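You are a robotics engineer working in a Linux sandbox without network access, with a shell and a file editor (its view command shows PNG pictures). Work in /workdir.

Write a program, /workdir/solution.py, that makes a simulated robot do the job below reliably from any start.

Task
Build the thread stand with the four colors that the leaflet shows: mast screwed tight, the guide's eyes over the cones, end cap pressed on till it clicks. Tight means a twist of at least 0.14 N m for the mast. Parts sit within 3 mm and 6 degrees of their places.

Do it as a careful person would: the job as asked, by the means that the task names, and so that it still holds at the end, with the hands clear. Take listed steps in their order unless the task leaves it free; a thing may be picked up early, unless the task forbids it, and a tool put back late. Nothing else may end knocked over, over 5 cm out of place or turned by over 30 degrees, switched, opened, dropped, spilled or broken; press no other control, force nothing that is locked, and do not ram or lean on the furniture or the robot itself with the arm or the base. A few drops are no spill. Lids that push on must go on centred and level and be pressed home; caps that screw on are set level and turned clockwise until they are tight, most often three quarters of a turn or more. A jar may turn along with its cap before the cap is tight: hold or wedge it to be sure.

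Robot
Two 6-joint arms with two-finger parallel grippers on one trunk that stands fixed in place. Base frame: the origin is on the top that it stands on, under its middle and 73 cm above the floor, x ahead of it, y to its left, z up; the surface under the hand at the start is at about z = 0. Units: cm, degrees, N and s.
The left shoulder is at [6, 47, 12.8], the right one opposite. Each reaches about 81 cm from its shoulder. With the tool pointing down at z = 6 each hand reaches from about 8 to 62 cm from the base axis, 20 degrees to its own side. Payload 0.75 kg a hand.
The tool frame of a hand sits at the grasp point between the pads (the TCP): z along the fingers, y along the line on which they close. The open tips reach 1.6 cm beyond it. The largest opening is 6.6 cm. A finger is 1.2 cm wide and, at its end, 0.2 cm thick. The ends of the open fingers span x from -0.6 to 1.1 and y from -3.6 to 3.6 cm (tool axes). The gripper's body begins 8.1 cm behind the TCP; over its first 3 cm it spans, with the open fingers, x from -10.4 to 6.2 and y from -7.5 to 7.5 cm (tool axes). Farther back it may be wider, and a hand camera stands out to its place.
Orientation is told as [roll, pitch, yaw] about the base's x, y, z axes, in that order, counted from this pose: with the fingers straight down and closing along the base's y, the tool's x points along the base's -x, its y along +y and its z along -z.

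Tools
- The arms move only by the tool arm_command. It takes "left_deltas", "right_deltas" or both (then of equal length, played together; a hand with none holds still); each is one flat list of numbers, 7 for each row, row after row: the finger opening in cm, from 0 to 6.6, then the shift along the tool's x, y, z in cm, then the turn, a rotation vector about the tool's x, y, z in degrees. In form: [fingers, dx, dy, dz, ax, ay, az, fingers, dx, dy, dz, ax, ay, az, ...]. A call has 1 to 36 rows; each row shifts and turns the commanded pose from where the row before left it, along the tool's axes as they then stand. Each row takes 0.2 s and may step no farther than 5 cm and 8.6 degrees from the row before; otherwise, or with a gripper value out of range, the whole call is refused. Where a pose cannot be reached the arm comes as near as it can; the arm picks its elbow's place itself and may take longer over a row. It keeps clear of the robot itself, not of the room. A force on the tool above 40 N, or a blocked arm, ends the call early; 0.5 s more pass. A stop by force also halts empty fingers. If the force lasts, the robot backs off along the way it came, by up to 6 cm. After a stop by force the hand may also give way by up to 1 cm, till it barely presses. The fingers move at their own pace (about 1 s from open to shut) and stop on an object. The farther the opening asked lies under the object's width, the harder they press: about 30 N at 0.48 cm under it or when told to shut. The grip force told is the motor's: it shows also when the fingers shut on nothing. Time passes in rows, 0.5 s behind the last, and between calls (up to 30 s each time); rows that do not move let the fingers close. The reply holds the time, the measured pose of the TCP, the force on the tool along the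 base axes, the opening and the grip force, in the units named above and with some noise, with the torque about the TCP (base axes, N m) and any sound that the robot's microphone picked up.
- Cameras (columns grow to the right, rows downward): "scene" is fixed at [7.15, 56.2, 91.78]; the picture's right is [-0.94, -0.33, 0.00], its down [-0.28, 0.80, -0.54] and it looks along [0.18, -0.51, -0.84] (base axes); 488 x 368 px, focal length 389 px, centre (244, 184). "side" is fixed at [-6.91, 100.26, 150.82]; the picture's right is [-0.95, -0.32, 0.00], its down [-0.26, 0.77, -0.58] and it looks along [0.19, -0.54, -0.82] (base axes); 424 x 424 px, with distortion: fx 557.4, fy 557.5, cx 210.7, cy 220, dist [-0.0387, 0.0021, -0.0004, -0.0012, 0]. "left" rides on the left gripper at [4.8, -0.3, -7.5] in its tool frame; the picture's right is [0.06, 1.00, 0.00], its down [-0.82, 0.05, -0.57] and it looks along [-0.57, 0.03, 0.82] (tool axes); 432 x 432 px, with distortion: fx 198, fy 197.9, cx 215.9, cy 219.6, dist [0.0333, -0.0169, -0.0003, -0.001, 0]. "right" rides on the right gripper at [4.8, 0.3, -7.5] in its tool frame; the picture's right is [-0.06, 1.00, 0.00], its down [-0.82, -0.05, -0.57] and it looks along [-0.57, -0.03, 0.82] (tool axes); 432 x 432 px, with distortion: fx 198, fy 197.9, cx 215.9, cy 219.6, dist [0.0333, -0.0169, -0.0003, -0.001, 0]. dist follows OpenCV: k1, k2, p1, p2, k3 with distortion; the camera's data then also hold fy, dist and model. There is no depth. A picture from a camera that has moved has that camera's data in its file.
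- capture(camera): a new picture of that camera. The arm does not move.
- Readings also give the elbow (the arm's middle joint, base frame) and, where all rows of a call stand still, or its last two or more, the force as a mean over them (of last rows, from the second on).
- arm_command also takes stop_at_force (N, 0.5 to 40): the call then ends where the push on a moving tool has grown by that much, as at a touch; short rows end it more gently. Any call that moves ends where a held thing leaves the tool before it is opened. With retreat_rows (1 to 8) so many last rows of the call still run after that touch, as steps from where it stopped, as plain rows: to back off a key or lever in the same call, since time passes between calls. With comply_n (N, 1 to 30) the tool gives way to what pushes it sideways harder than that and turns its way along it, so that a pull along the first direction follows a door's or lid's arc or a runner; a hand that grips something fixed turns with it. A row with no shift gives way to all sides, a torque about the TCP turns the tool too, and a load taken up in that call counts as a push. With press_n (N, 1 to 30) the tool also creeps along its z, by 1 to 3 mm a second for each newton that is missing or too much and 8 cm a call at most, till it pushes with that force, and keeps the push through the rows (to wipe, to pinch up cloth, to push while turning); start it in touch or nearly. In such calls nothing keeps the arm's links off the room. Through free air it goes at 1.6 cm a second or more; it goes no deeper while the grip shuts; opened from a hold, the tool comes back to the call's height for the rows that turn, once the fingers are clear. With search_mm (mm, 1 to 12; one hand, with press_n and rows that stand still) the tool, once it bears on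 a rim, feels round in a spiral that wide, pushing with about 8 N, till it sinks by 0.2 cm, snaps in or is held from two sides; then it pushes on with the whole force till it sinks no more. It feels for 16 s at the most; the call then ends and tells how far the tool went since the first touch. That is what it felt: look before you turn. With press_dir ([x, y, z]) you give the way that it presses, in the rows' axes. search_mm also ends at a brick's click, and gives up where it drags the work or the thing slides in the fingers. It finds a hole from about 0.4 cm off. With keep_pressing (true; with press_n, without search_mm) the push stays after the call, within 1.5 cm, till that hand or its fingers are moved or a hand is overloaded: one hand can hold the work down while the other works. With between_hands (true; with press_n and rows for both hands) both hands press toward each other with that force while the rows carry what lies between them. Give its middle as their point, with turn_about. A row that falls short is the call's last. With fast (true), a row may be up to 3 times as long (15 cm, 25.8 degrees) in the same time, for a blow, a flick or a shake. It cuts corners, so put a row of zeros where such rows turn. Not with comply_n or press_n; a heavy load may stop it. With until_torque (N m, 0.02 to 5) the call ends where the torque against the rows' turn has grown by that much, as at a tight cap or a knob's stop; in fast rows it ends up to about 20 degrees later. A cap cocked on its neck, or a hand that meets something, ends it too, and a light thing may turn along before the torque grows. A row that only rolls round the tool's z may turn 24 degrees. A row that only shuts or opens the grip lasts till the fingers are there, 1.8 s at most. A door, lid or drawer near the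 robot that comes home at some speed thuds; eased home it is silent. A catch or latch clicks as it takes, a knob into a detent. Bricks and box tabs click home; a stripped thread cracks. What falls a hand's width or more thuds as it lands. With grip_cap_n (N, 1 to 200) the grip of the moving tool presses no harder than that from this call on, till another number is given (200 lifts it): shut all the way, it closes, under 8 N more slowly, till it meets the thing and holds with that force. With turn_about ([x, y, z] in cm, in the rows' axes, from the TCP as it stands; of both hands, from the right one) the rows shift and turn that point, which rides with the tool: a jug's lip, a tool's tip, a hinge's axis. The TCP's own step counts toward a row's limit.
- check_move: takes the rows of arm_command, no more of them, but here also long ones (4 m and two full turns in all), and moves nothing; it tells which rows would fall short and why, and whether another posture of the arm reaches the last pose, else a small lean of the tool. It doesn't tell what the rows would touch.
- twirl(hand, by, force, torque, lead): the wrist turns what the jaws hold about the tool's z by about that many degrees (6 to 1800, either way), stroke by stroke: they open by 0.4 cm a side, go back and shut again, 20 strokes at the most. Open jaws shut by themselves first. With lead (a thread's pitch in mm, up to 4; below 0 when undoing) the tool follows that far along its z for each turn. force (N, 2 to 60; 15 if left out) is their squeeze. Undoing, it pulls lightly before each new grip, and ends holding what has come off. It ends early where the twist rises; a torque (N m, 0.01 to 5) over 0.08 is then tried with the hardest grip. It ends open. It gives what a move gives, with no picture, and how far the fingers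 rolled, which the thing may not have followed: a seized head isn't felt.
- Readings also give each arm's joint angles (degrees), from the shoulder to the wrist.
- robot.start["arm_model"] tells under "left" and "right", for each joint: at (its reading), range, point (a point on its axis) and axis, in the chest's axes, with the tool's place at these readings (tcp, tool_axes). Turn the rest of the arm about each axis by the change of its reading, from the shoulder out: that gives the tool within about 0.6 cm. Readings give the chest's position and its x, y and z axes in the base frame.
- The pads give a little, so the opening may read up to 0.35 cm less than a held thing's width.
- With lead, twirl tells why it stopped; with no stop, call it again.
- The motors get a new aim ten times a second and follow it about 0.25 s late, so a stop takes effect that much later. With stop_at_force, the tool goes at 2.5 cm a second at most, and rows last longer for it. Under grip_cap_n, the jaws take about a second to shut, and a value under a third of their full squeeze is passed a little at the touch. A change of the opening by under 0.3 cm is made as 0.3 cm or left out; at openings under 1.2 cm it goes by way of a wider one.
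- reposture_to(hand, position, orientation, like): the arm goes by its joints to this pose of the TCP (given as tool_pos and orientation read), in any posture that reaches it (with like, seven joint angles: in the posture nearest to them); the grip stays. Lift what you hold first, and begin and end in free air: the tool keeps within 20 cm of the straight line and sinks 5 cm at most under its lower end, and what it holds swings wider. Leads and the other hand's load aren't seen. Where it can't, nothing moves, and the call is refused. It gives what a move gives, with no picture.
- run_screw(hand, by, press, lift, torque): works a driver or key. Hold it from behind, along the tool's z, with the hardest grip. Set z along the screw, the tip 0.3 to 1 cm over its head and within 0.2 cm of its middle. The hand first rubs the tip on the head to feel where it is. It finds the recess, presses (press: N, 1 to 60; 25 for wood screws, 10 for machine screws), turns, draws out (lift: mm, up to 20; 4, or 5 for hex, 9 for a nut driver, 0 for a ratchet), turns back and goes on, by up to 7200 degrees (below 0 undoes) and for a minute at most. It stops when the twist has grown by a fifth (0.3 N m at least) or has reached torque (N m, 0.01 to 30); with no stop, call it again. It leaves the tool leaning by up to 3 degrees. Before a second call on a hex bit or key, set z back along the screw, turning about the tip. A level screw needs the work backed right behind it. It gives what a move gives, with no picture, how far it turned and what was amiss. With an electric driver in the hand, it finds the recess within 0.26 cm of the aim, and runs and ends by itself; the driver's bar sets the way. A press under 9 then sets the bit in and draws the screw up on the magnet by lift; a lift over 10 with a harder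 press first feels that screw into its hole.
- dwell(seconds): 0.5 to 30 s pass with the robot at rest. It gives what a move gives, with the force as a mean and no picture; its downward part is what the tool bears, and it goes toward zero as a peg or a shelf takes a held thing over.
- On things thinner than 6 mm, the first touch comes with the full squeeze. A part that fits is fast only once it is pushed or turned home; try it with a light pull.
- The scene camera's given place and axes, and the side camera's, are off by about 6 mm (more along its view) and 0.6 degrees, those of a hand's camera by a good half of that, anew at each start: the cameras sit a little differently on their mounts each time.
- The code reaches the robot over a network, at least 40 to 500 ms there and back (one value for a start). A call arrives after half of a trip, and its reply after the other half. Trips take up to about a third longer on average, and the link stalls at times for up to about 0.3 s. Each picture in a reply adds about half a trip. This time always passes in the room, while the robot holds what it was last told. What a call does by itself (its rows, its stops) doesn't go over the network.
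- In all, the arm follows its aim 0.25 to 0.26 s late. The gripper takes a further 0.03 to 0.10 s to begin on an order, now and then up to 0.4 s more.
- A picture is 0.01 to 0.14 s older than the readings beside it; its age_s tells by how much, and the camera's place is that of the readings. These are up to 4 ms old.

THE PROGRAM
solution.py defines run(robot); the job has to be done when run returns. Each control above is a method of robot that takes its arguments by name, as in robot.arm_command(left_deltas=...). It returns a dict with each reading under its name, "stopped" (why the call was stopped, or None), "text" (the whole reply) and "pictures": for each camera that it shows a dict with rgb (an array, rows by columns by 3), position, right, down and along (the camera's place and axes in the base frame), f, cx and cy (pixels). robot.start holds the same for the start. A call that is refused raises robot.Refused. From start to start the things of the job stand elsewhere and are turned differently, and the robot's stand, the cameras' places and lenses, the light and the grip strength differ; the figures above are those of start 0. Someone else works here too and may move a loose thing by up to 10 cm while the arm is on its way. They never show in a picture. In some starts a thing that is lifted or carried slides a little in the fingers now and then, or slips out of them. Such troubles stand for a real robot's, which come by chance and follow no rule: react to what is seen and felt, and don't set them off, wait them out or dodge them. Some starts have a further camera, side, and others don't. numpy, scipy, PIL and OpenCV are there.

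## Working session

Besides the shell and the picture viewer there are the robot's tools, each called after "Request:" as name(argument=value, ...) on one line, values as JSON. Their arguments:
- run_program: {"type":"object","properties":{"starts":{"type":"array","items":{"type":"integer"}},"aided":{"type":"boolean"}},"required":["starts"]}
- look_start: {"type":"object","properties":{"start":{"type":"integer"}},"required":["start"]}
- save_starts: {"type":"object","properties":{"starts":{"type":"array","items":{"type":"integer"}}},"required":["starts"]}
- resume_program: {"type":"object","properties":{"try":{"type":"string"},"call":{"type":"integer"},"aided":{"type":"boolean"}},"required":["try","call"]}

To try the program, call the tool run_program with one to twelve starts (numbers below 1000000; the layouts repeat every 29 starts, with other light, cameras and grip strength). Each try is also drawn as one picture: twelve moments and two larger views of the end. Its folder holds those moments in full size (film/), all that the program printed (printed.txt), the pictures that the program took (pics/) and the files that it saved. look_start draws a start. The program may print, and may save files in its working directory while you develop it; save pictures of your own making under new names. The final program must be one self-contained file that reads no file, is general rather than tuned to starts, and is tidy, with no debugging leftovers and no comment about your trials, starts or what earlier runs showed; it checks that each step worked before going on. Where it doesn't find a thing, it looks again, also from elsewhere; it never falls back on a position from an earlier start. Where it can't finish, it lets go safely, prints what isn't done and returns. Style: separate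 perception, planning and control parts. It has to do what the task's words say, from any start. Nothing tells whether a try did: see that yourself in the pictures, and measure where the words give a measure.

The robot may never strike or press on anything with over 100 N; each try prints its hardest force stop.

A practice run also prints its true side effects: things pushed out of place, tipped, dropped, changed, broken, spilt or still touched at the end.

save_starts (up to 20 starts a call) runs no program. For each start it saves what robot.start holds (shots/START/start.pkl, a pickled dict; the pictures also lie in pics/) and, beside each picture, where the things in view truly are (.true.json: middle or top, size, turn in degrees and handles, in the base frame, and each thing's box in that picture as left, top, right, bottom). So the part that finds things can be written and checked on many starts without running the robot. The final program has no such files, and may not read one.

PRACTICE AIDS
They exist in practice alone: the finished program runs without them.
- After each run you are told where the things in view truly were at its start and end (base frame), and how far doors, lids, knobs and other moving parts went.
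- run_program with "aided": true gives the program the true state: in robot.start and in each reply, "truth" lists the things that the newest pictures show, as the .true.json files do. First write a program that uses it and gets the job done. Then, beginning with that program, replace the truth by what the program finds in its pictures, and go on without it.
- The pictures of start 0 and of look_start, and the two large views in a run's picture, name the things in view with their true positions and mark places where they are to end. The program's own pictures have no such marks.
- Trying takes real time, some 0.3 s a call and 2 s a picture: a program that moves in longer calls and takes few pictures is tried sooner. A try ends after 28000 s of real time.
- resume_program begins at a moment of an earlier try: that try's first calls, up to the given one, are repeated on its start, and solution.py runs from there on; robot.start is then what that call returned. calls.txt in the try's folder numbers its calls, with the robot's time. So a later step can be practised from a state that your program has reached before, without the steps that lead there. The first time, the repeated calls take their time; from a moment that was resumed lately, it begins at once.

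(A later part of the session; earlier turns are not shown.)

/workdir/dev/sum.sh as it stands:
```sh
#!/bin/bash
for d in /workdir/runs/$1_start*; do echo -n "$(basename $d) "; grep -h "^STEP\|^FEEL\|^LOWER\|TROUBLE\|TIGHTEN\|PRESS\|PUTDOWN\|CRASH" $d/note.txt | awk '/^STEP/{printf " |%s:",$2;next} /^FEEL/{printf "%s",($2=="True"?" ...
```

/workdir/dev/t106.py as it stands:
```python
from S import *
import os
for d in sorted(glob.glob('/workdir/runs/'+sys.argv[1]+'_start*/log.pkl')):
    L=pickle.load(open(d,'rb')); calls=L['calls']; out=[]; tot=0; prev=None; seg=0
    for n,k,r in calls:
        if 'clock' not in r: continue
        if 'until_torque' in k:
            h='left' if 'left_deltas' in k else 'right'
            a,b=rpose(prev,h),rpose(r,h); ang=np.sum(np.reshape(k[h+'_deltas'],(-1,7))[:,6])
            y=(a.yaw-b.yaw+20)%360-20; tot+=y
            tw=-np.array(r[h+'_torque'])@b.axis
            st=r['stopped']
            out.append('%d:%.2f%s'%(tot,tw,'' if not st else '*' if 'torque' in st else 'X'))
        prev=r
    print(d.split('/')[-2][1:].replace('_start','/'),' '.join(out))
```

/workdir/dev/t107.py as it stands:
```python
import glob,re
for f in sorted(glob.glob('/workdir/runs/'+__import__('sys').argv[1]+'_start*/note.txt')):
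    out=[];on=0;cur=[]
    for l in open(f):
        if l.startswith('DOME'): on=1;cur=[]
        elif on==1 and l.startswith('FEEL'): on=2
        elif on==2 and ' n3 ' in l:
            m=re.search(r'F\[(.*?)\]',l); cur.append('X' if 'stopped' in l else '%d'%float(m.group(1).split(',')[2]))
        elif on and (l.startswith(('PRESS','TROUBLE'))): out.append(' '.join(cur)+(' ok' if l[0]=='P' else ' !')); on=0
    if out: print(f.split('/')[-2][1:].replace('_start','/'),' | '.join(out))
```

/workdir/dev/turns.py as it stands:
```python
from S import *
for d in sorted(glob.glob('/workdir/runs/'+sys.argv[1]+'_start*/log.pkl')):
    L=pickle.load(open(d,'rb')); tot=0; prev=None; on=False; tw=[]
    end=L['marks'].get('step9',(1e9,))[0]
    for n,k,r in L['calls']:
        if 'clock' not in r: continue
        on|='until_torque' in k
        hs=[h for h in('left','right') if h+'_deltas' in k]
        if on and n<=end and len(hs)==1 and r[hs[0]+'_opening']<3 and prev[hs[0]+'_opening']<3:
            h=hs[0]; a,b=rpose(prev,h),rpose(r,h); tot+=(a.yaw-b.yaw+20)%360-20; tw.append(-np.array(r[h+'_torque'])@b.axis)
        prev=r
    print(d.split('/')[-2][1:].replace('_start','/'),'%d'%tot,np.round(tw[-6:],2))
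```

Request:
run_program(starts=[145,146,147,148,149,150,151,152,153,154,155,156])

```text
start 145: the program ran to its end; ended at 888 s after 581 calls; force stops 0; side effects: none; picture: runs/048_start145/film.png
truly, at the start (base frame, cm): cone stand base middle [20.6, 3.9, 4.6], turned 110.0 degrees; cone holder middle [42.8, 38.9, 3.0], turned 33.0 degrees; cone holder middle [26.0, 32.8, 3.0], turned -90.0 degrees; cone holder middle [34.8, 24.0, 3.0], turned -90.0 degrees; cone holder middle [34.8, 32.8, 3.0], turned -90.0 degrees; blue thread cone middle [35.3, -37.1, 6.1], turned -91.0 degrees; white thread cone middle [26.0, -19.5, 6.1], turned -90.0 degrees; black thread cone middle [26.0, -37.5, 6.1], turned -90.0 degrees; beige thread cone middle [35.0, -19.5, 6.1], turned -90.0 degrees; thread guide middle [43.2, 2.0, 1.6], turned -90.0 degrees; mast middle [27.0, 41.8, 13.8], turned -90.0 degrees; end cap middle [33.7, 43.9, 1.9], turned 61.0 degrees; red thread cone middle [26.0, -28.5, 6.1], turned -90.0 degrees; green work board middle [34.5, 2.0, 0.5], turned -90.0 degrees; leaflet middle [60.9, 11.4, 13.3], turned -86.0 degrees; peg block middle [27.0, 41.8, 2.5], turned -90.0 degrees
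truly, at the end (base frame, cm): cone stand base middle [19.4, 3.8, 4.4], turned 115.0 degrees; cone holder middle [23.2, 1.4, 4.5], turned -24.0 degrees; cone holder middle [17.0, 15.0, 3.9], turned 173.0 degrees; cone holder middle [26.3, -5.4, 4.7], turned -145.0 degrees; cone holder middle [20.1, 8.2, 4.2], turned -122.0 degrees; blue thread cone middle [26.1, -5.3, 8.3], turned -42.0 degrees; white thread cone middle [22.9, 1.6, 8.0], turned -54.0 degrees; black thread cone middle [19.8, 8.3, 7.7], turned -45.0 degrees; beige thread cone middle [16.6, 14.9, 7.5], turned -37.0 degrees; thread guide middle [17.1, 3.4, 23.9], turned 114.0 degrees; mast middle [15.2, 2.2, 14.3], turned -148.0 degrees; end cap middle [14.3, 2.3, 25.4], turned 105.0 degrees; red thread cone middle [26.0, -28.4, 6.1], turned -90.0 degrees; peg block middle [27.0, 41.9, 2.5], turned -90.0 degrees
The leaflet shows: blue, white, black, beige
cone holder: the cone holder is not where it was
mast: stopped in row 3 (right hand): the held thing left the tool; the commanded pose is now the measured one
The thread stand is built.

start 146: the program ran to its end; ended at 719 s after 468 calls; force stops 0; side effects: none; picture: runs/048_start146/film.png
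truly, at the start (base frame, cm): cone stand base middle [24.8, 3.9, 4.8], turned 70.0 degrees; cone holder middle [26.0, 24.0, 3.0], turned -90.0 degrees; cone holder middle [42.5, 42.6, 3.0], turned 160.0 degrees; cone holder middle [34.8, 24.0, 3.0], turned -90.0 degrees; cone holder middle [40.5, 33.9, 3.0], turned 105.0 degrees; blue thread cone middle [35.4, -34.8, 6.1], turned -42.0 degrees; white thread cone middle [44.3, -29.5, 6.1], turned 8.0 degrees; black thread cone middle [26.0, -37.5, 6.1], turned -90.0 degrees; beige thread cone middle [35.0, -19.5, 6.1], turned -90.0 degrees; thread guide middle [43.5, -10.1, 1.6], turned -90.0 degrees; mast middle [27.0, 41.8, 13.8], turned -90.0 degrees; end cap middle [47.0, 26.6, 1.9], turned 23.0 degrees; red thread cone middle [26.0, -28.5, 6.1], turned -90.0 degrees; green work board middle [34.5, 2.0, 0.5], turned -90.0 degrees; leaflet middle [60.8, 16.5, 13.3], turned -87.0 degrees; peg block middle [27.0, 41.8, 2.5], turned -90.0 degrees
truly, at the end (base frame, cm): cone stand base middle [24.8, 3.9, 4.8], turned 70.0 degrees; cone holder middle [23.3, -7.5, 4.6], turned -119.0 degrees; cone holder middle [31.0, 13.5, 4.6], turned 108.0 degrees; cone holder middle [28.4, 6.6, 4.6], turned -132.0 degrees; cone holder middle [25.9, -0.4, 4.6], turned 53.0 degrees; blue thread cone middle [23.3, -7.5, 8.1], turned -4.0 degrees; white thread cone middle [25.9, -0.4, 8.1], turned 56.0 degrees; black thread cone middle [28.6, 6.7, 8.1], turned -63.0 degrees; beige thread cone middle [31.1, 13.4, 8.1], turned 59.0 degrees; thread guide middle [24.0, 4.2, 24.4], turned 69.0 degrees; mast middle [21.3, 5.2, 15.0], turned -145.0 degrees; end cap middle [21.3, 5.2, 26.1], turned -40.0 degrees; red thread cone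 middle [26.0, -28.5, 6.1], turned -90.0 degrees; peg block middle [27.0, 41.8, 2.5], turned -90.0 degrees
The leaflet shows: blue, white, black, beige
beige cone: stopped in row 8 (right hand): the held thing left the tool; the commanded pose is now the measured one
The thread stand is built.

start 147: the program ran to its end; ended at 801 s after 427 calls; force stops 0; side effects: none; picture: runs/048_start147/film.png
truly, at the start (base frame, cm): cone stand base middle [23.3, 13.2, 4.6], turned -57.0 degrees; cone holder middle [26.0, 34.0, 3.0], turned -90.0 degrees; cone holder middle [44.1, 43.4, 3.0], turned 152.0 degrees; cone holder middle [34.8, 34.0, 3.0], turned -90.0 degrees; cone holder middle [42.3, 34.8, 3.0], turned 27.0 degrees; blue thread cone middle [35.0, -18.5, 6.1], turned -90.0 degrees; white thread cone middle [44.7, -14.9, 6.1], turned 150.0 degrees; black thread cone middle [36.6, -27.1, 6.1], turned -130.0 degrees; beige thread cone middle [35.0, -9.5, 6.1], turned -90.0 degrees; thread guide middle [44.4, 15.5, 1.6], turned 90.0 degrees; mast middle [27.0, 51.8, 13.8], turned -90.0 degrees; end cap middle [44.4, 52.0, 1.9], turned 60.0 degrees; red thread cone middle [26.0, -18.5, 6.1], turned -90.0 degrees; green work board middle [34.5, 12.0, 0.5], turned -90.0 degrees; peg block middle [27.0, 51.8, 2.5], turned -90.0 degrees; leaflet middle [60.6, 19.6, 13.3], turned -89.0 degrees
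truly, at the end (base frame, cm): cone stand base middle [23.2, 13.1, 4.6], turned -57.0 degrees; cone holder middle [15.0, 21.1, 3.9], turned -145.0 degrees; cone holder middle [27.2, 2.3, 4.6], turned 32.0 degrees; cone holder middle [19.1, 15.0, 4.1], turned -134.0 degrees; cone holder middle [23.1, 8.6, 4.4], turned -24.0 degrees; blue thread cone middle [14.8, 21.0, 7.4], turned 55.0 degrees; white thread cone middle [19.0, 15.0, 7.7], turned -170.0 degrees; black thread cone middle [22.9, 8.5, 7.9], turned -68.0 degrees; beige thread cone middle [27.0, 2.2, 8.2], turned -51.0 degrees; thread guide middle [22.7, 13.6, 24.2], turned -57.0 degrees; mast middle [25.7, 15.1, 15.0], turned -156.0 degrees; end cap middle [25.0, 15.1, 26.1], turned 44.0 degrees; red thread cone middle [26.0, -18.5, 6.1], turned -90.0 degrees; peg block middle [27.0, 51.8, 2.5], turned -90.0 degrees; green work board middle [34.5, 12.0, 0.5], turned -90.0 degrees
The leaflet shows: blue, white, black, beige
The thread stand is built.

start 148: the program ran to its end; ended at 874 s after 638 calls; force stops 0; side effects: none; picture: runs/048_start148/film.png
truly, at the start (base frame, cm): cone stand base middle [26.2, -3.4, 4.8], turned -113.0 degrees; cone holder middle [26.0, 19.0, 3.0], turned -90.0 degrees; cone holder middle [43.2, 32.2, 3.0], turned -110.0 degrees; cone holder middle [34.8, 19.0, 3.0], turned -90.0 degrees; cone holder middle [43.6, 24.0, 3.0], turned 112.0 degrees; blue thread cone middle [41.0, -34.3, 6.1], turned -14.0 degrees; white thread cone middle [26.0, -24.5, 6.1], turned -90.0 degrees; black thread cone middle [33.5, -55.9, 2.2], turned -172.0 degrees; beige thread cone middle [35.0, -24.5, 6.1], turned -90.0 degrees; thread guide middle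 [43.2, -3.0, 1.6], turned -90.0 degrees; mast middle [27.0, 36.8, 13.8], turned -90.0 degrees; end cap middle [40.2, 40.1, 1.9], turned 90.0 degrees; green work board middle [34.5, -3.0, 0.5], turned -90.0 degrees; leaflet middle [60.6, 7.0, 13.3], turned -90.0 degrees; red thread cone middle [26.0, -33.5, 6.1], turned -90.0 degrees; peg block middle [27.0, 36.8, 2.5], turned -90.0 degrees
truly, at the end (base frame, cm): cone stand base middle [26.1, -3.5, 4.8], turned -114.0 degrees; cone holder middle [25.3, 1.0, 4.6], turned -117.0 degrees; cone holder middle [22.4, -5.9, 4.6], turned -150.0 degrees; cone holder middle [28.3, 7.8, 4.6], turned -119.0 degrees; cone holder middle [19.4, -12.8, 4.6], turned 82.0 degrees; blue thread cone middle [28.2, 7.9, 8.1], turned 24.0 degrees; white thread cone middle [25.4, 1.2, 8.1], turned -81.0 degrees; black thread cone middle [22.2, -5.8, 8.1], turned -154.0 degrees; beige thread cone middle [19.4, -12.7, 8.1], turned -67.0 degrees; thread guide middle [26.9, -3.8, 24.4], turned -114.0 degrees; mast middle [29.5, -5.0, 15.0], turned -119.0 degrees; end cap middle [29.5, -5.0, 26.1], turned -18.0 degrees; red thread cone middle [26.0, -33.5, 6.1], turned -90.0 degrees; peg block middle [27.0, 36.8, 2.5], turned -90.0 degrees
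The leaflet shows: blue, white, black, beige
The thread stand is built.

start 149: the program ran to its end; ended at 707 s after 498 calls; force stops 0; side effects: none; picture: runs/048_start149/film.png
truly, at the start (base frame, cm): cone stand base middle [25.8, 1.4, 4.8], turned -76.0 degrees; cone holder middle [26.0, 24.0, 3.0], turned -90.0 degrees; cone holder middle [26.0, 32.8, 3.0], turned -90.0 degrees; cone holder middle [34.8, 24.0, 3.0], turned -90.0 degrees; cone holder middle [37.6, 43.9, 3.0], turned 85.0 degrees; blue thread cone middle [39.9, -35.3, 6.1], turned 146.0 degrees; white thread cone middle [26.0, -19.5, 6.1], turned -90.0 degrees; black thread cone middle [30.9, -39.8, 6.1], turned 17.0 degrees; beige thread cone middle [35.0, -19.5, 6.1], turned -90.0 degrees; thread guide middle [43.2, 2.0, 1.6], turned -90.0 degrees; mast middle [27.0, 41.8, 13.8], turned -90.0 degrees; end cap middle [42.9, 28.4, 1.9], turned -132.0 degrees; red thread cone middle [26.0, -28.5, 6.1], turned -90.0 degrees; green work board middle [34.5, 2.0, 0.5], turned -90.0 degrees; peg block middle [27.0, 41.8, 2.5], turned -90.0 degrees; leaflet middle [63.5, 5.0, 13.3], turned -90.0 degrees
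truly, at the end (base frame, cm): cone stand base middle [25.8, 1.4, 4.8], turned -76.0 degrees; cone holder middle [22.4, 4.5, 4.6], turned -100.0 degrees; cone holder middle [26.1, -10.0, 4.6], turned -154.0 degrees; cone holder middle [20.7, 11.8, 4.6], turned -109.0 degrees; cone holder middle [24.3, -2.8, 4.6], turned 92.0 degrees; blue thread cone middle [20.7, 11.9, 8.1], turned -72.0 degrees; white thread cone middle [22.5, 4.6, 8.1], turned 19.0 degrees; black thread cone middle [24.4, -2.7, 8.1], turned 82.0 degrees; beige thread cone middle [26.2, -9.9, 8.1], turned -75.0 degrees; thread guide middle [26.6, 1.6, 24.4], turned -76.0 degrees; mast middle [29.4, 2.3, 15.0], turned -133.0 degrees; end cap middle [29.4, 2.3, 26.1], turned -144.0 degrees; red thread cone middle [26.0, -28.5, 6.1], turned -90.0 degrees; peg block middle [27.0, 41.8, 2.5], turned -90.0 degrees
The leaflet shows: blue, white, black, beige
cone holder: stopped in row 6 (left hand): the held thing left the tool; the commanded pose is now the measured one
The thread stand is built.

start 150: the program ran to its end; ended at 662 s after 428 calls; force stops 0; side effects: none; picture: runs/048_start150/film.png
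truly, at the start (base frame, cm): cone stand base middle [27.3, 2.3, 4.8], turned 92.0 degrees; cone holder middle [36.2, 44.4, 3.0], turned 6.0 degrees; cone holder middle [26.0, 32.8, 3.0], turned -90.0 degrees; cone holder middle [34.8, 24.0, 3.0], turned -90.0 degrees; cone holder middle [44.2, 26.0, 3.0], turned -127.0 degrees; blue thread cone middle [43.2, -24.9, 6.1], turned 41.0 degrees; white thread cone middle [26.0, -19.5, 6.1], turned -90.0 degrees; black thread cone middle [37.8, -38.8, 6.1], turned 123.0 degrees; beige thread cone middle [35.0, -19.5, 6.1], turned -90.0 degrees; thread guide middle [43.2, 2.0, 1.6], turned -90.0 degrees; mast middle [27.0, 41.8, 13.8], turned -90.0 degrees; end cap middle [43.9, 39.5, 1.9], turned -49.0 degrees; red thread cone middle [26.0, -28.5, 6.1], turned -90.0 degrees; green work board middle [34.5, 2.0, 0.5], turned -90.0 degrees; peg block middle [27.0, 41.8, 2.5], turned -90.0 degrees; leaflet middle [62.6, 5.2, 13.3], turned -89.0 degrees
truly, at the end (base frame, cm): cone stand base middle [27.2, 2.3, 4.8], turned 92.0 degrees; cone holder middle [29.4, 13.5, 4.6], turned 59.0 degrees; cone holder middle [29.6, 6.2, 4.6], turned -97.0 degrees; cone holder middle [30.1, -8.9, 4.6], turned -108.0 degrees; cone holder middle [29.9, -1.4, 4.6], turned -173.0 degrees; blue thread cone middle [30.0, -8.8, 8.1], turned 81.0 degrees; white thread cone middle [29.8, -1.3, 8.1], turned -74.0 degrees; black thread cone middle [29.7, 6.2, 8.1], turned -177.0 degrees; beige thread cone middle [29.4, 13.5, 8.1], turned 0.0 degrees; thread guide middle [26.3, 2.2, 24.4], turned 90.0 degrees; mast middle [23.5, 2.2, 15.0], turned -95.0 degrees; end cap middle [23.5, 2.2, 26.1], turned -84.0 degrees; red thread cone middle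 [26.0, -28.5, 6.1], turned -90.0 degrees; peg block middle [27.0, 41.8, 2.5], turned -90.0 degrees
The leaflet shows: blue, white, black, beige
The thread stand is built.

start 151: the program ran to its end; ended at 767 s after 494 calls; force stops 0; side effects: none; picture: runs/048_start151/film.png
truly, at the start (base frame, cm): cone stand base middle [22.4, 1.9, 4.6], turned -123.0 degrees; cone holder middle [26.0, 24.0, 3.0], turned -90.0 degrees; cone holder middle [39.6, 40.5, 3.0], turned 20.0 degrees; cone holder middle [34.8, 24.0, 3.0], turned -90.0 degrees; cone holder middle [43.0, 29.9, 3.0], turned -169.0 degrees; blue thread cone middle [39.3, -34.9, 6.1], turned 34.0 degrees; white thread cone middle [26.0, -19.5, 6.1], turned -90.0 degrees; black thread cone middle [33.9, -51.5, 2.2], turned -151.0 degrees; beige thread cone middle [35.0, -19.5, 6.1], turned -90.0 degrees; thread guide middle [43.2, 2.0, 1.6], turned -90.0 degrees; mast middle [27.0, 41.8, 13.8], turned -90.0 degrees; end cap middle [35.0, 32.3, 1.9], turned 79.0 degrees; red thread cone middle [26.0, -28.5, 6.1], turned -90.0 degrees; green work board middle [34.5, 2.0, 0.5], turned -90.0 degrees; leaflet middle [59.7, 10.7, 13.3], turned -90.0 degrees; peg block middle [27.0, 41.8, 2.5], turned -90.0 degrees
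truly, at the end (base frame, cm): cone stand base middle [22.4, 1.9, 4.6], turned -123.0 degrees; cone holder middle [14.1, -6.2, 3.8], turned 157.0 degrees; cone holder middle [18.3, 0.1, 4.1], turned -55.0 degrees; cone holder middle [26.4, 12.6, 4.6], turned -118.0 degrees; cone holder middle [22.3, 6.4, 4.4], turned 163.0 degrees; blue thread cone middle [26.1, 12.7, 8.2], turned 109.0 degrees; white thread cone middle [22.2, 6.5, 7.9], turned -55.0 degrees; black thread cone middle [18.1, 0.2, 7.7], turned 142.0 degrees; beige thread cone middle [13.8, -6.1, 7.4], turned -51.0 degrees; thread guide middle [21.8, 1.4, 24.2], turned -123.0 degrees; mast middle [24.8, -0.2, 15.0], turned -140.0 degrees; end cap middle [24.1, -0.2, 26.1], turned -26.0 degrees; red thread cone middle [26.0, -28.5, 6.1], turned -90.0 degrees; peg block middle [26.9, 41.7, 2.5], turned -90.0 degrees
The leaflet shows: blue, white, black, beige
cone holder: a cone holder is no longer where it was
The thread stand is built.

start 152: the program ran to its end; ended at 687 s after 419 calls; force stops 0; side effects: none; picture: runs/048_start152/film.png
truly, at the start (base frame, cm): cone stand base middle [23.4, -0.5, 4.6], turned 130.0 degrees; cone holder middle [34.1, 29.2, 3.0], turned 51.0 degrees; cone holder middle [35.3, 48.0, 2.7], turned -73.0 degrees; cone holder middle [34.3, 21.1, 3.0], turned -3.0 degrees; cone holder middle [44.6, 42.9, 3.0], turned -34.0 degrees; blue thread cone middle [45.9, -24.8, 6.1], turned -13.0 degrees; white thread cone middle [31.3, -40.4, 6.1], turned -1.0 degrees; black thread cone middle [40.0, -37.7, 6.1], turned -162.0 degrees; beige thread cone middle [35.7, -19.8, 6.1], turned -89.0 degrees; thread guide middle [44.4, 23.1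, 1.6], turned 91.0 degrees; mast middle [27.1, 41.4, 13.8], turned -89.0 degrees; end cap middle [33.1, 39.1, 1.9], turned -123.0 degrees; red thread cone middle [26.8, -28.9, 6.1], turned -89.0 degrees; green work board middle [35.0, 1.7, 0.5], turned -89.0 degrees; leaflet middle [61.9, 15.3, 13.3], turned -85.0 degrees; peg block middle [27.1, 41.4, 2.5], turned -89.0 degrees
truly, at the end (base frame, cm): cone stand base middle [23.2, -0.6, 4.6], turned 131.0 degrees; cone holder middle [27.5, -1.7, 4.4], turned 62.0 degrees; cone holder middle [17.6, 9.5, 4.1], turned -180.0 degrees; cone holder middle [32.4, -7.3, 4.6], turned -21.0 degrees; cone holder middle [22.6, 3.9, 4.3], turned -118.0 degrees; blue thread cone middle [32.2, -7.3, 8.2], turned 28.0 degrees; white thread cone middle [27.4, -1.7, 8.0], turned 93.0 degrees; black thread cone middle [22.5, 4.1, 7.8], turned 170.0 degrees; beige thread cone middle [17.5, 9.5, 7.7], turned -104.0 degrees; thread guide middle [21.9, -1.2, 24.1], turned 131.0 degrees; mast middle [20.1, -3.0, 14.6], turned -155.0 degrees; end cap middle [19.7, -3.0, 25.8], turned 173.0 degrees; red thread cone middle [26.8, -28.9, 6.1], turned -89.0 degrees; peg block middle [27.1, 41.4, 2.5], turned -89.0 degrees
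The leaflet shows: blue, white, black, beige
The thread stand is built.

start 153: the program ran to its end; ended at 694 s after 424 calls; force stops 0; side effects: none; picture: runs/048_start153/film.png
truly, at the start (base frame, cm): cone stand base middle [29.8, 7.0, 4.8], turned -90.0 degrees; cone holder middle [26.0, 29.0, 3.0], turned -90.0 degrees; cone holder middle [26.0, 37.8, 3.0], turned -90.0 degrees; cone holder middle [34.8, 29.0, 3.0], turned -90.0 degrees; cone holder middle [42.6, 53.3, 2.7], turned 93.0 degrees; blue thread cone middle [40.5, -25.8, 6.1], turned -40.0 degrees; white thread cone middle [26.0, -14.5, 6.1], turned -90.0 degrees; black thread cone middle [33.1, -36.2, 6.1], turned 179.0 degrees; beige thread cone middle [35.0, -14.5, 6.1], turned -90.0 degrees; thread guide middle [43.2, 7.0, 1.6], turned -90.0 degrees; mast middle [27.0, 46.8, 13.8], turned -90.0 degrees; end cap middle [44.7, 37.6, 1.9], turned 162.0 degrees; leaflet middle [61.9, 18.8, 13.3], turned -87.0 degrees; green work board middle [34.5, 7.0, 0.5], turned -90.0 degrees; peg block middle [27.0, 46.8, 2.5], turned -90.0 degrees; red thread cone middle [26.0, -23.5, 6.1], turned -90.0 degrees
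truly, at the end (base frame, cm): cone stand base middle [29.8, 7.0, 4.8], turned -90.0 degrees; cone holder middle [27.4, 10.8, 4.6], turned -114.0 degrees; cone holder middle [27.4, -4.2, 4.6], turned 176.0 degrees; cone holder middle [27.3, 18.3, 4.6], turned -100.0 degrees; cone holder middle [27.3, 3.3, 4.6], turned 4.0 degrees; blue thread cone middle [27.2, 18.1, 8.1], turned 43.0 degrees; white thread cone middle [27.5, 10.7, 8.1], turned 12.0 degrees; black thread cone middle [27.4, 3.5, 8.1], turned -135.0 degrees; beige thread cone middle [27.3, -4.3, 8.1], turned -81.0 degrees; thread guide middle [30.7, 7.0, 24.4], turned -89.0 degrees; mast middle [33.5, 7.0, 15.0], turned -140.0 degrees; end cap middle [33.5, 7.0, 26.1], turned 134.0 degrees; red thread cone middle [26.0, -23.5, 6.1], turned -90.0 degrees; peg block middle [27.0, 46.8, 2.5], turned -90.0 degrees; green work board middle [34.5, 7.0, 0.5], turned -90.0 degrees
The leaflet shows: blue, white, black, beige
The thread stand is built.

start 154: the program ran to its end; ended at 650 s after 414 calls; force stops 0; side effects: none; picture: runs/048_start154/film.png
truly, at the start (base frame, cm): cone stand base middle [29.8, 7.0, 4.8], turned -90.0 degrees; cone holder middle [26.0, 29.0, 3.0], turned -90.0 degrees; cone holder middle [26.0, 37.8, 3.0], turned -90.0 degrees; cone holder middle [35.3, 27.0, 3.0], turned 11.0 degrees; cone holder middle [43.0, 51.4, 3.0], turned -91.0 degrees; blue thread cone middle [33.3, -25.0, 6.1], turned -2.0 degrees; white thread cone middle [47.4, -17.2, 6.1], turned 55.0 degrees; black thread cone middle [44.3, -25.6, 6.1], turned -172.0 degrees; beige thread cone middle [35.0, -14.5, 6.1], turned -90.0 degrees; thread guide middle [43.2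, 7.0, 1.6], turned -90.0 degrees; mast middle [27.0, 46.8, 13.8], turned -90.0 degrees; end cap middle [40.0, 43.1, 1.9], turned -10.0 degrees; green work board middle [34.5, 7.0, 0.5], turned -90.0 degrees; red thread cone middle [26.0, -23.5, 6.1], turned -90.0 degrees; leaflet middle [59.9, 22.9, 13.3], turned -88.0 degrees; peg block middle [27.0, 46.8, 2.5], turned -90.0 degrees
truly, at the end (base frame, cm): cone stand base middle [29.8, 7.0, 4.8], turned -90.0 degrees; cone holder middle [27.3, 3.2, 4.6], turned -111.0 degrees; cone holder middle [27.3, -4.2, 4.6], turned 179.0 degrees; cone holder middle [27.4, 18.2, 4.6], turned -2.0 degrees; cone holder middle [27.3, 10.8, 4.6], turned -166.0 degrees; blue thread cone middle [27.2, 18.2, 8.1], turned 101.0 degrees; white thread cone middle [27.3, 10.9, 8.1], turned 146.0 degrees; black thread cone middle [27.2, 3.3, 8.1], turned -136.0 degrees; beige thread cone middle [27.3, -4.1, 8.1], turned -66.0 degrees; thread guide middle [30.7, 6.9, 24.4], turned -90.0 degrees; mast middle [33.5, 7.0, 15.0], turned -138.0 degrees; end cap middle [33.5, 7.0, 26.1], turned -55.0 degrees; red thread cone middle [26.0, -23.5, 6.1], turned -90.0 degrees; peg block middle [27.0, 46.8, 2.5], turned -90.0 degrees
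The leaflet shows: blue, white, black, beige
The thread stand is built.

start 155: the program ran to its end; ended at 702 s after 412 calls; force stops 0; side effects: none; picture: runs/048_start155/film.png
truly, at the start (base frame, cm): cone stand base middle [23.0, 0.4, 4.6], turned 123.0 degrees; cone holder middle [43.7, 34.1, 3.0], turned 103.0 degrees; cone holder middle [26.0, 32.8, 3.0], turned -90.0 degrees; cone holder middle [34.8, 24.0, 3.0], turned -90.0 degrees; cone holder middle [36.0, 33.4, 3.0], turned -19.0 degrees; blue thread cone middle [44.2, -26.1, 6.1], turned 30.0 degrees; white thread cone middle [37.0, -38.9, 6.1], turned -47.0 degrees; black thread cone middle [26.0, -37.5, 6.1], turned -90.0 degrees; beige thread cone middle [35.0, -19.5, 6.1], turned -90.0 degrees; thread guide middle [43.2, 2.0, 1.6], turned -90.0 degrees; mast middle [27.0, 41.8, 13.8], turned -90.0 degrees; end cap middle [43.2, 26.7, 1.9], turned -140.0 degrees; red thread cone middle [26.0, -28.5, 6.1], turned -90.0 degrees; green work board middle [34.5, 2.0, 0.5], turned -90.0 degrees; leaflet middle [61.2, 18.6, 13.3], turned -85.0 degrees; peg block middle [27.0, 41.8, 2.5], turned -90.0 degrees
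truly, at the end (base frame, cm): cone stand base middle [22.7, 0.3, 4.6], turned 125.0 degrees; cone holder middle [26.9, -1.4, 4.5], turned 76.0 degrees; cone holder middle [18.3, 10.9, 4.2], turned 171.0 degrees; cone holder middle [31.2, -7.5, 4.6], turned -170.0 degrees; cone holder middle [22.6, 4.8, 4.3], turned -60.0 degrees; blue thread cone middle [31.0, -7.5, 8.2], turned 70.0 degrees; white thread cone middle [26.8, -1.5, 8.0], turned 30.0 degrees; black thread cone middle [22.6, 4.9, 7.9], turned -156.0 degrees; beige thread cone middle [18.1, 11.0, 7.7], turned -100.0 degrees; thread guide middle [21.3, -0.1, 24.1], turned 126.0 degrees; mast middle [19.3, -1.8, 14.6], turned -132.0 degrees; end cap middle [18.9, -1.8, 25.8], turned 168.0 degrees; red thread cone middle [26.0, -28.5, 6.1], turned -90.0 degrees; peg block middle [27.0, 41.8, 2.5], turned -90.0 degrees
The leaflet shows: blue, white, black, beige
The thread stand is built.

start 156: the program ran to its end; ended at 761 s after 500 calls; force stops 0; side effects: none; picture: runs/048_start156/film.png
truly, at the start (base frame, cm): cone stand base middle [26.0, 1.6, 4.8], turned 72.0 degrees; cone holder middle [44.1, 36.6, 3.0], turned 103.0 degrees; cone holder middle [26.0, 32.8, 3.0], turned -90.0 degrees; cone holder middle [34.8, 24.0, 3.0], turned -90.0 degrees; cone holder middle [40.4, 46.6, 3.0], turned 80.0 degrees; blue thread cone middle [33.1, -32.3, 6.1], turned 99.0 degrees; white thread cone middle [43.6, -29.1, 6.1], turned -146.0 degrees; black thread cone middle [32.2, -41.6, 6.1], turned 92.0 degrees; beige thread cone middle [35.0, -19.5, 6.1], turned -90.0 degrees; thread guide middle [43.4, 4.7, 1.6], turned -93.0 degrees; mast middle [27.0, 41.8,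 13.8], turned -90.0 degrees; end cap middle [41.5, 27.9, 1.9], turned 123.0 degrees; red thread cone middle [26.0, -28.5, 6.1], turned -90.0 degrees; green work board middle [34.5, 2.0, 0.5], turned -90.0 degrees; leaflet middle [62.7, 14.0, 13.3], turned -90.0 degrees; peg block middle [27.0, 41.8, 2.5], turned -90.0 degrees
truly, at the end (base frame, cm): cone stand base middle [26.0, 1.6, 4.8], turned 72.0 degrees; cone holder middle [29.5, 4.3, 4.6], turned 49.0 degrees; cone holder middle [31.8, 11.5, 4.6], turned 172.0 degrees; cone holder middle [24.9, -9.9, 4.6], turned -86.0 degrees; cone holder middle [27.3, -2.8, 4.6], turned 5.0 degrees; blue thread cone middle [25.0, -9.8, 8.1], turned 170.0 degrees; white thread cone middle [27.1, -2.8, 8.1], turned -110.0 degrees; black thread cone middle [29.5, 4.4, 8.1], turned 121.0 degrees; beige thread cone middle [32.0, 11.4, 8.1], turned -40.0 degrees; thread guide middle [25.1, 1.8, 24.4], turned 71.0 degrees; mast middle [22.4, 2.7, 15.0], turned -159.0 degrees; end cap middle [22.4, 2.7, 26.1], turned 87.0 degrees; red thread cone middle [26.0, -28.5, 6.1], turned -90.0 degrees; peg block middle [26.9, 41.4, 2.5], turned -90.0 degrees
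The leaflet shows: blue, white, black, beige
cone holder: a cone holder is no longer where it was
mast: stopped in row 6 (left hand): the held thing left the tool; the commanded pose is now the measured one
The thread stand is built.
```

```bash
cd /workdir && dev/sum.sh 048 | cut -c1-170; python3 dev/t107.py >/dev/null; sed -i "s#glob.glob('/workdir/runs/03\[3-9\]_start\*/note.txt')+glob.glob('/workdir/runs/04\[03\]_start\*/note.txt')#glob.glob('/workdir/runs/'+__import__('sys').argv[1]+'_start*/note.txt')#" dev/t107.py; python3 dev/t107.py 048; cd dev; python3 turns.py 048; python3 t106.py 048
```

```text
048_start145  |0:+ |1:!+ |2:+ |3:+ |4:+ |5:+ |6:-+L+ |7:>+ |8:--+!TT |9:++ |10:+-PT CALLS 581 MB 267 cpu 60.0
      1 TROUBLE the cone holder is not where it was ['persist', 'do', 'fit', 'pick']
      1 TROUBLE stopped in row 3 (right hand): the held thing left the tool; the commanded pose is now the measured on
048_start146  |0:+ |1:+ |2:+ |3:+ |4:+ |5:+ |6:+ |7:>!>+ |8:+TT |9:>+ |10:+-PT CALLS 468 MB 267 cpu 71.32
      1 TROUBLE stopped in row 8 (right hand): the held thing left the tool; the commanded pose is now the measured on
048_start147  |0:+ |1:+ |2:+ |3:+ |4:>+ |5:+ |6:+ |7:+ |8:-+TT |9:+ |10:+-PT CALLS 427 MB 267 cpu 47.64
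048_start148  |0:+ |1:+ |2:+ |3:-+ |4:-+ |5:+ |6:>+ |7:+ |8:--------------+TT |9:>+ |10:>+-PT CALLS 638 MB 267 cpu 68.8
048_start149  |0:+ |1:!+ |2:+ |3:+ |4:+ |5:+ |6:+ |7:+ |8:--+TFTT |9:>+ |10:+-PT CALLS 498 MB 268 cpu 48.91
      1 TROUBLE stopped in row 6 (left hand): the held thing left the tool; the commanded pose is now the measured one
048_start150  |0:+ |1:+ |2:+ |3:+ |4:+ |5:+ |6:+ |7:>+ |8:-+TT |9:>+ |10:+-PT CALLS 428 MB 267 cpu 55.72
048_start151  |0:!+ |1:+ |2:+ |3:+ |4:+ |5:-+ |6:>+ |7:+ |8:--+TFTT |9:+ |10:+-PT CALLS 494 MB 274 cpu 59.57
      1 TROUBLE a cone holder is no longer where it was ['pick', 'look', 'check']
048_start152  |0:+ |1:+L+ |2:+ |3:+ |4:+ |5:+ |6:+ |7:+ |8:+TT |9:>+ |10:+-PT CALLS 419 MB 267 cpu 66.31
048_start153  |0:+ |1:+ |2:+ |3:+ |4:>+ |5:--+ |6:+ |7:+ |8:+TT |9:>+ |10:+-PT CALLS 424 MB 266 cpu 51.08
048_start154  |0:+ |1:+ |2:+ |3:+ |4:>+ |5:+ |6:+ |7:+ |8:+TFTT |9:+ |10:+-PT CALLS 414 MB 267 cpu 54.39
048_start155  |0:+ |1:+ |2:+ |3:+ |4:+ |5:+ |6:-+ |7:+ |8:-+TT |9:+ |10:+-PT CALLS 412 MB 268 cpu 52.26
048_start156  |0:+ |1:!+ |2:+ |3:+ |4:+ |5:+ |6:+ |7:>+ |8:!>+TT |9:>+ |10:+-PT CALLS 500 MB 274 cpu 66.77
      1 TROUBLE a cone holder is no longer where it was ['pick', 'look', 'check']
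      1 TROUBLE stopped in row 6 (left hand): the held thing left the tool; the commanded pose is now the measured one
48/145 14 ok
48/146 14 ok
48/147 21 ok
48/148 10 15 13 ok
48/149 8 9 ok
48/150 11 13 21 ok
48/151 18 8 21 24 ok
48/152 15 22 ok
48/153 19 9 ok
48/154 5 8 19 ok
48/155 18 19 20 ok
48/156 13 15 ok
48/145 1678 [-0.08  0.22  0.14  0.25  0.31  0.03]
48/146 1452 [0.13 0.21 0.27 0.27 0.37 0.03]
48/147 1463 [-0.15 -0.1   0.18  0.24  0.29 -0.01]
48/148 1456 [ 0.01 -0.15 -0.05  0.27  0.31  0.06]
48/149 1482 [ 0.15  0.2   0.19  0.16  0.18 -0.02]
48/150 1452 [-0.13 -0.08  0.25  0.26  0.3   0.01]
48/151 1456 [-0.16 -0.1   0.17  0.26  0.28 -0.01]
48/152 1454 [0.16 0.22 0.25 0.25 0.22 0.01]
48/153 1450 [-0.14 -0.08  0.22  0.25  0.31  0.03]
48/154 1447 [-0.06  0.16  0.2   0.22  0.3   0.03]
48/155 1455 [0.13 0.19 0.21 0.26 0.31 0.03]
48/156 1452 [ 0.11  0.16  0.23  0.26  0.29 -0.01]
48/145 149:0.03 414:0.11 459:0.06 724:0.01 769:0.04 1035:0.01 1079:0.02 1345:0.05 1389:0.02 1439:-0.13* 1440:-0.10*
48/146 159:0.06 424:0.06 468:0.02 734:0.03 778:0.05 1043:0.05 1088:0.07 1354:0.05 1398:0.05 1430:-0.15*
48/147 37:-0.05* 302:0.04 347:0.05 612:0.04 657:0.02 922:0.03 967:0.06 1232:0.04 1277:0.03 1449:-0.15*
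48/148 50:0.17 315:0.02 360:0.02 626:0.02 670:-0.01 936:0.02 980:0.04 1246:0.05 1290:0.02 1447:-0.15*
48/149 88:0.04 354:0.06 399:0.01 664:-0.01 708:0.04 974:0.02 1018:0.04 1035:-0.06* 1301:0.01 1345:-0.01 1403:-0.12*
48/150 134:-0.04* 399:0.03 444:0.04 709:0.00 754:0.01 1019:0.03 1064:0.05 1329:0.05 1373:0.06 1439:-0.13*
48/151 101:0.05 161:-0.05* 427:0.03 471:0.03 736:0.04 781:0.07 1046:0.00 1091:0.04 1357:0.05 1400:0.14 1402:-0.16*
48/152 99:0.04 365:0.03 409:0.04 675:0.06 719:0.02 985:0.04 1029:-0.03 1295:0.02 1339:0.04 1425:-0.12*
48/153 160:0.02 425:0.00 469:0.05 735:0.03 779:0.03 1045:0.02 1089:0.07 1354:0.06 1398:0.06 1437:-0.14*
48/154 149:0.02 266:-0.05* 532:0.06 576:0.04 842:0.02 886:0.01 1151:0.04 1196:0.08 1389:-0.08*
48/155 118:-0.02 384:0.02 428:0.04 694:0.03 738:0.03 1004:0.02 1048:0.09 1314:0.04 1358:0.03 1431:-0.09*
48/156 159:0.08 424:0.03 469:0.06 734:0.09 778:0.06 1044:0.04 1088:0.04 1354:0.06 1398:0.02 1429:-0.07*
```

```bash
cd /workdir && sed -n '/^STEP 8/,/^STEP 9/p' runs/048_start145/note.txt | grep -v "^   \|^TEXT" | awk '/^SCREW/{c++} {print}' | grep -n "" | sed -n '1,400p' | grep -B32 -A3 "TROUBLE" | cut -c1-200 | head -60
```

```text
126: settled 2 [ 0.02 -0.04  0.14]
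127:  #393 602.1s {'grip_cap_n': 12} r n2 [13.96, 3.16, 22.41] [3.0, 5.5, -117.4] F[-1.1, 2.8, 5.2] T[-0.21, 0.04, 0.01] g2.52/12 
128:  #394 614.4s {'until_torque': 0.06} r n36 [13.82, 3.08, 22.32] [4.5, -3.6, -23.2] F[-1.0, -1.8, 7.0] T[-0.37, 0.02, 0.02] g2.52/12 
129:  #395 616.5s {'until_torque': 0.06} r n7 [13.8, 3.13, 22.28] [5.6, 0.7, -67.3] F[-2.0, -4.3, 3.7] T[-0.29, 0.01, 0.0] g2.52/13 
130:  #396 617.6s  r n2 [13.77, 3.1, 22.27] [5.5, 0.6, -67.3] F[-1.1, -9.2, -7.7] T[0.18, 0.03, 0.04] g2.52/12 
131:  #397 618.8s {'grip_cap_n': 200} r n2 [13.73, 3.12, 22.3] [5.5, 0.7, -67.3] F[-0.2, -0.3, -1.1] T[-0.2, -0.03, -0.03] g4.62/0 
132:  #398 626.7s  r n36 [14.55, 3.08, 22.36] [-1.5, 6.4, -162.7] F[0.8, 3.0, -1.2] T[0.17, 0.01, 0.03] g4.62/0 
133:  #399 628.8s  r n7 [14.48, 3.06, 22.5] [3.3, 5.7, -118.1] F[1.7, 9.5, 3.1] T[-0.12, 0.08, -0.01] g4.62/0 
134: settled 0 [0.09 0.01 0.15]
135:  #400 630.9s {'grip_cap_n': 12} r n2 [13.81, 3.1, 22.58] [3.1, 5.7, -116.7] F[-1.1, 2.1, -0.5] T[0.21, -0.01, 0.03] g2.52/12 
136:  #401 634.6s {'until_torque': 0.06} r n36 [13.86, 3.07, 22.56] [-2.3, 6.0, -167.0] F[-0.2, 4.2, 2.9] T[-0.11, 0.04, -0.14] g2.55/13 stopped in row 9 (right hand): the torque grew by the amount as
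137:  #402 635.7s  r n2 [13.84, 3.03, 22.61] [-2.1, 6.0, -166.4] F[0.2, -0.6, -10.6] T[-0.16, -0.13, -0.07] g2.52/13 
138:  #403 637.2s {'grip_cap_n': 200} r n2 [13.82, 3.06, 22.7] [-2.2, 6.0, -166.1] F[-0.6, -1.1, -2.7] T[0.03, -0.07, -0.04] g4.62/0 
139:  #404 639.6s  r n9 [14.31, 3.22, 23.06] [2.6, 6.4, -117.6] F[-0.6, -5.1, -1.1] T[-0.01, -0.02, -0.02] g4.62/0 
140:  #405 640.5s  r n1 [14.47, 2.94, 22.37] [3.6, 4.9, -118.0] F[0.6, 1.7, 2.8] T[0.11, 0.04, 0.04] g4.62/0 
141:  #406 641.4s  r n1 [14.43, 3.02, 22.2] [3.5, 4.9, -117.7] F[-0.8, -0.5, 1.3] T[-0.16, -0.02, -0.03] g4.62/0 
142: settled 2 [ 0.04 -0.03 -0.14]
143:  #407 642.9s {'grip_cap_n': 200} r n2 [13.9, 3.21, 21.98] [3.1, 4.9, -117.4] F[-2.2, -8.6, -0.5] T[0.28, 0.1, 0.02] g2.50/21 
144:  #408 644.1s  r n3 [13.93, 3.25, 21.97] [2.6, 5.1, -121.1] F[1.2, 6.8, 11.6] T[-0.32, -0.14, 0.18] g2.48/21 
145:  #409 645.4s  r n3 [13.98, 3.27, 21.93] [2.4, 5.5, -126.2] F[-0.2, -0.1, 2.7] T[0.08, -0.14, 0.19] g2.50/21 
146:  #410 646.6s  r n3 [13.94, 3.28, 21.91] [1.9, 5.7, -131.0] F[1.0, 5.4, 7.7] T[-0.17, -0.1, 0.22] g2.48/21 
147:  #411 647.9s  r n3 [13.96, 3.28, 21.91] [1.2, 5.8, -137.0] F[-1.5, -8.7, -4.7] T[0.12, -0.02, 0.09] g2.45/21 
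148:  #412 649.2s  r n3 [14.02, 3.28, 21.91] [0.7, 5.9, -141.8] F[0.1, -7.4, -4.0] T[0.09, 0.0, 0.14] g2.40/21 
149:  #413 650.5s  r n3 [14.12, 3.27, 21.95] [0.1, 5.9, -147.2] F[1.0, -1.7, -1.9] T[-0.04, 0.02, 0.11] g2.33/21 
150:  #414 651.8s  r n3 [14.21, 3.27, 21.94] [-0.3, 6.1, -151.7] F[0.9, -5.4, -3.2] T[0.03, -0.02, 0.19] g2.27/21 
151:  #415 653.0s  r n3 [14.37, 3.23, 21.94] [-0.8, 5.9, -157.3] F[0.8, -9.2, -7.0] T[0.16, -0.13, 0.09] g2.20/21 
152:  #416 654.3s  r n3 [14.49, 3.18, 21.93] [-1.3, 5.9, -162.7] F[3.8, 11.6, 11.2] T[-0.19, 0.04, 0.09] g2.10/21 
153:  #417 655.5s  r n3 [14.64, 3.14, 21.96] [-1.6, 5.9, -167.5] F[1.2, -5.7, -1.7] T[0.14, 0.0, 0.19] g2.05/21 
154:  #418 656.8s  r n3 [14.72, 3.01, 21.95] [-2.1, 5.6, -173.2] F[3.5, 9.1, 10.9] T[-0.28, 0.01, 0.05] g1.95/21 
155:  #419 658.0s  r n3 [14.91, 2.97, 21.95] [-2.1, 5.4, -177.8] F[2.7, -3.0, 2.2] T[-0.2, 0.07, 0.12] g1.88/20 
156:  #420 659.3s  r n3 [15.13, 2.87, 21.99] [-2.9, 5.2, 176.3] F[4.9, 10.5, 1.6] T[-0.17, -0.01, 0.02] g1.73/21 
157:  #421 660.9s  r n3 [15.97, 2.72, 22.3] [-3.8, 5.1, 170.5] F[1.2, 0.3, 1.8] T[-0.13, -0.01, -0.02] g0.00/16 stopped in row 3 (right hand): the held thing left the tool; the commanded pose is now t
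158:TROUBLE stopped in row 3 (right hand): the held thing left the tool; the commanded pose is now the measured one ['outer', 'screw', 'outer', 'tighten', 'send']
159:  #422 661.7s {'grip_cap_n': 200} l n1 [24.73, 35.89, 33.34] [-4.0, -1.4, -17.4] F[-0.3, 0.1, -0.2] T[-0.01, -0.02, -0.02] g4.00/0 r n1 [15.97, 2.72, 22.3] [-3.8, 5.1, 170.5] F[1.1, -0.4, 1.5] T[-
160:  #423 662.8s  r n2 [15.92, 2.77, 22.4] [-3.9, 5.0, 170.6] F[0.3, -1.2, -4.2] T[0.02, -0.06, -0.01] g0.00/17 
161:  #424 664.3s  r n2 [15.89, 2.81, 22.44] [-4.1, 4.9, 170.6] F[0.9, 4.2, -0.3] T[-0.17, -0.04, -0.03] g2.00/0 
```

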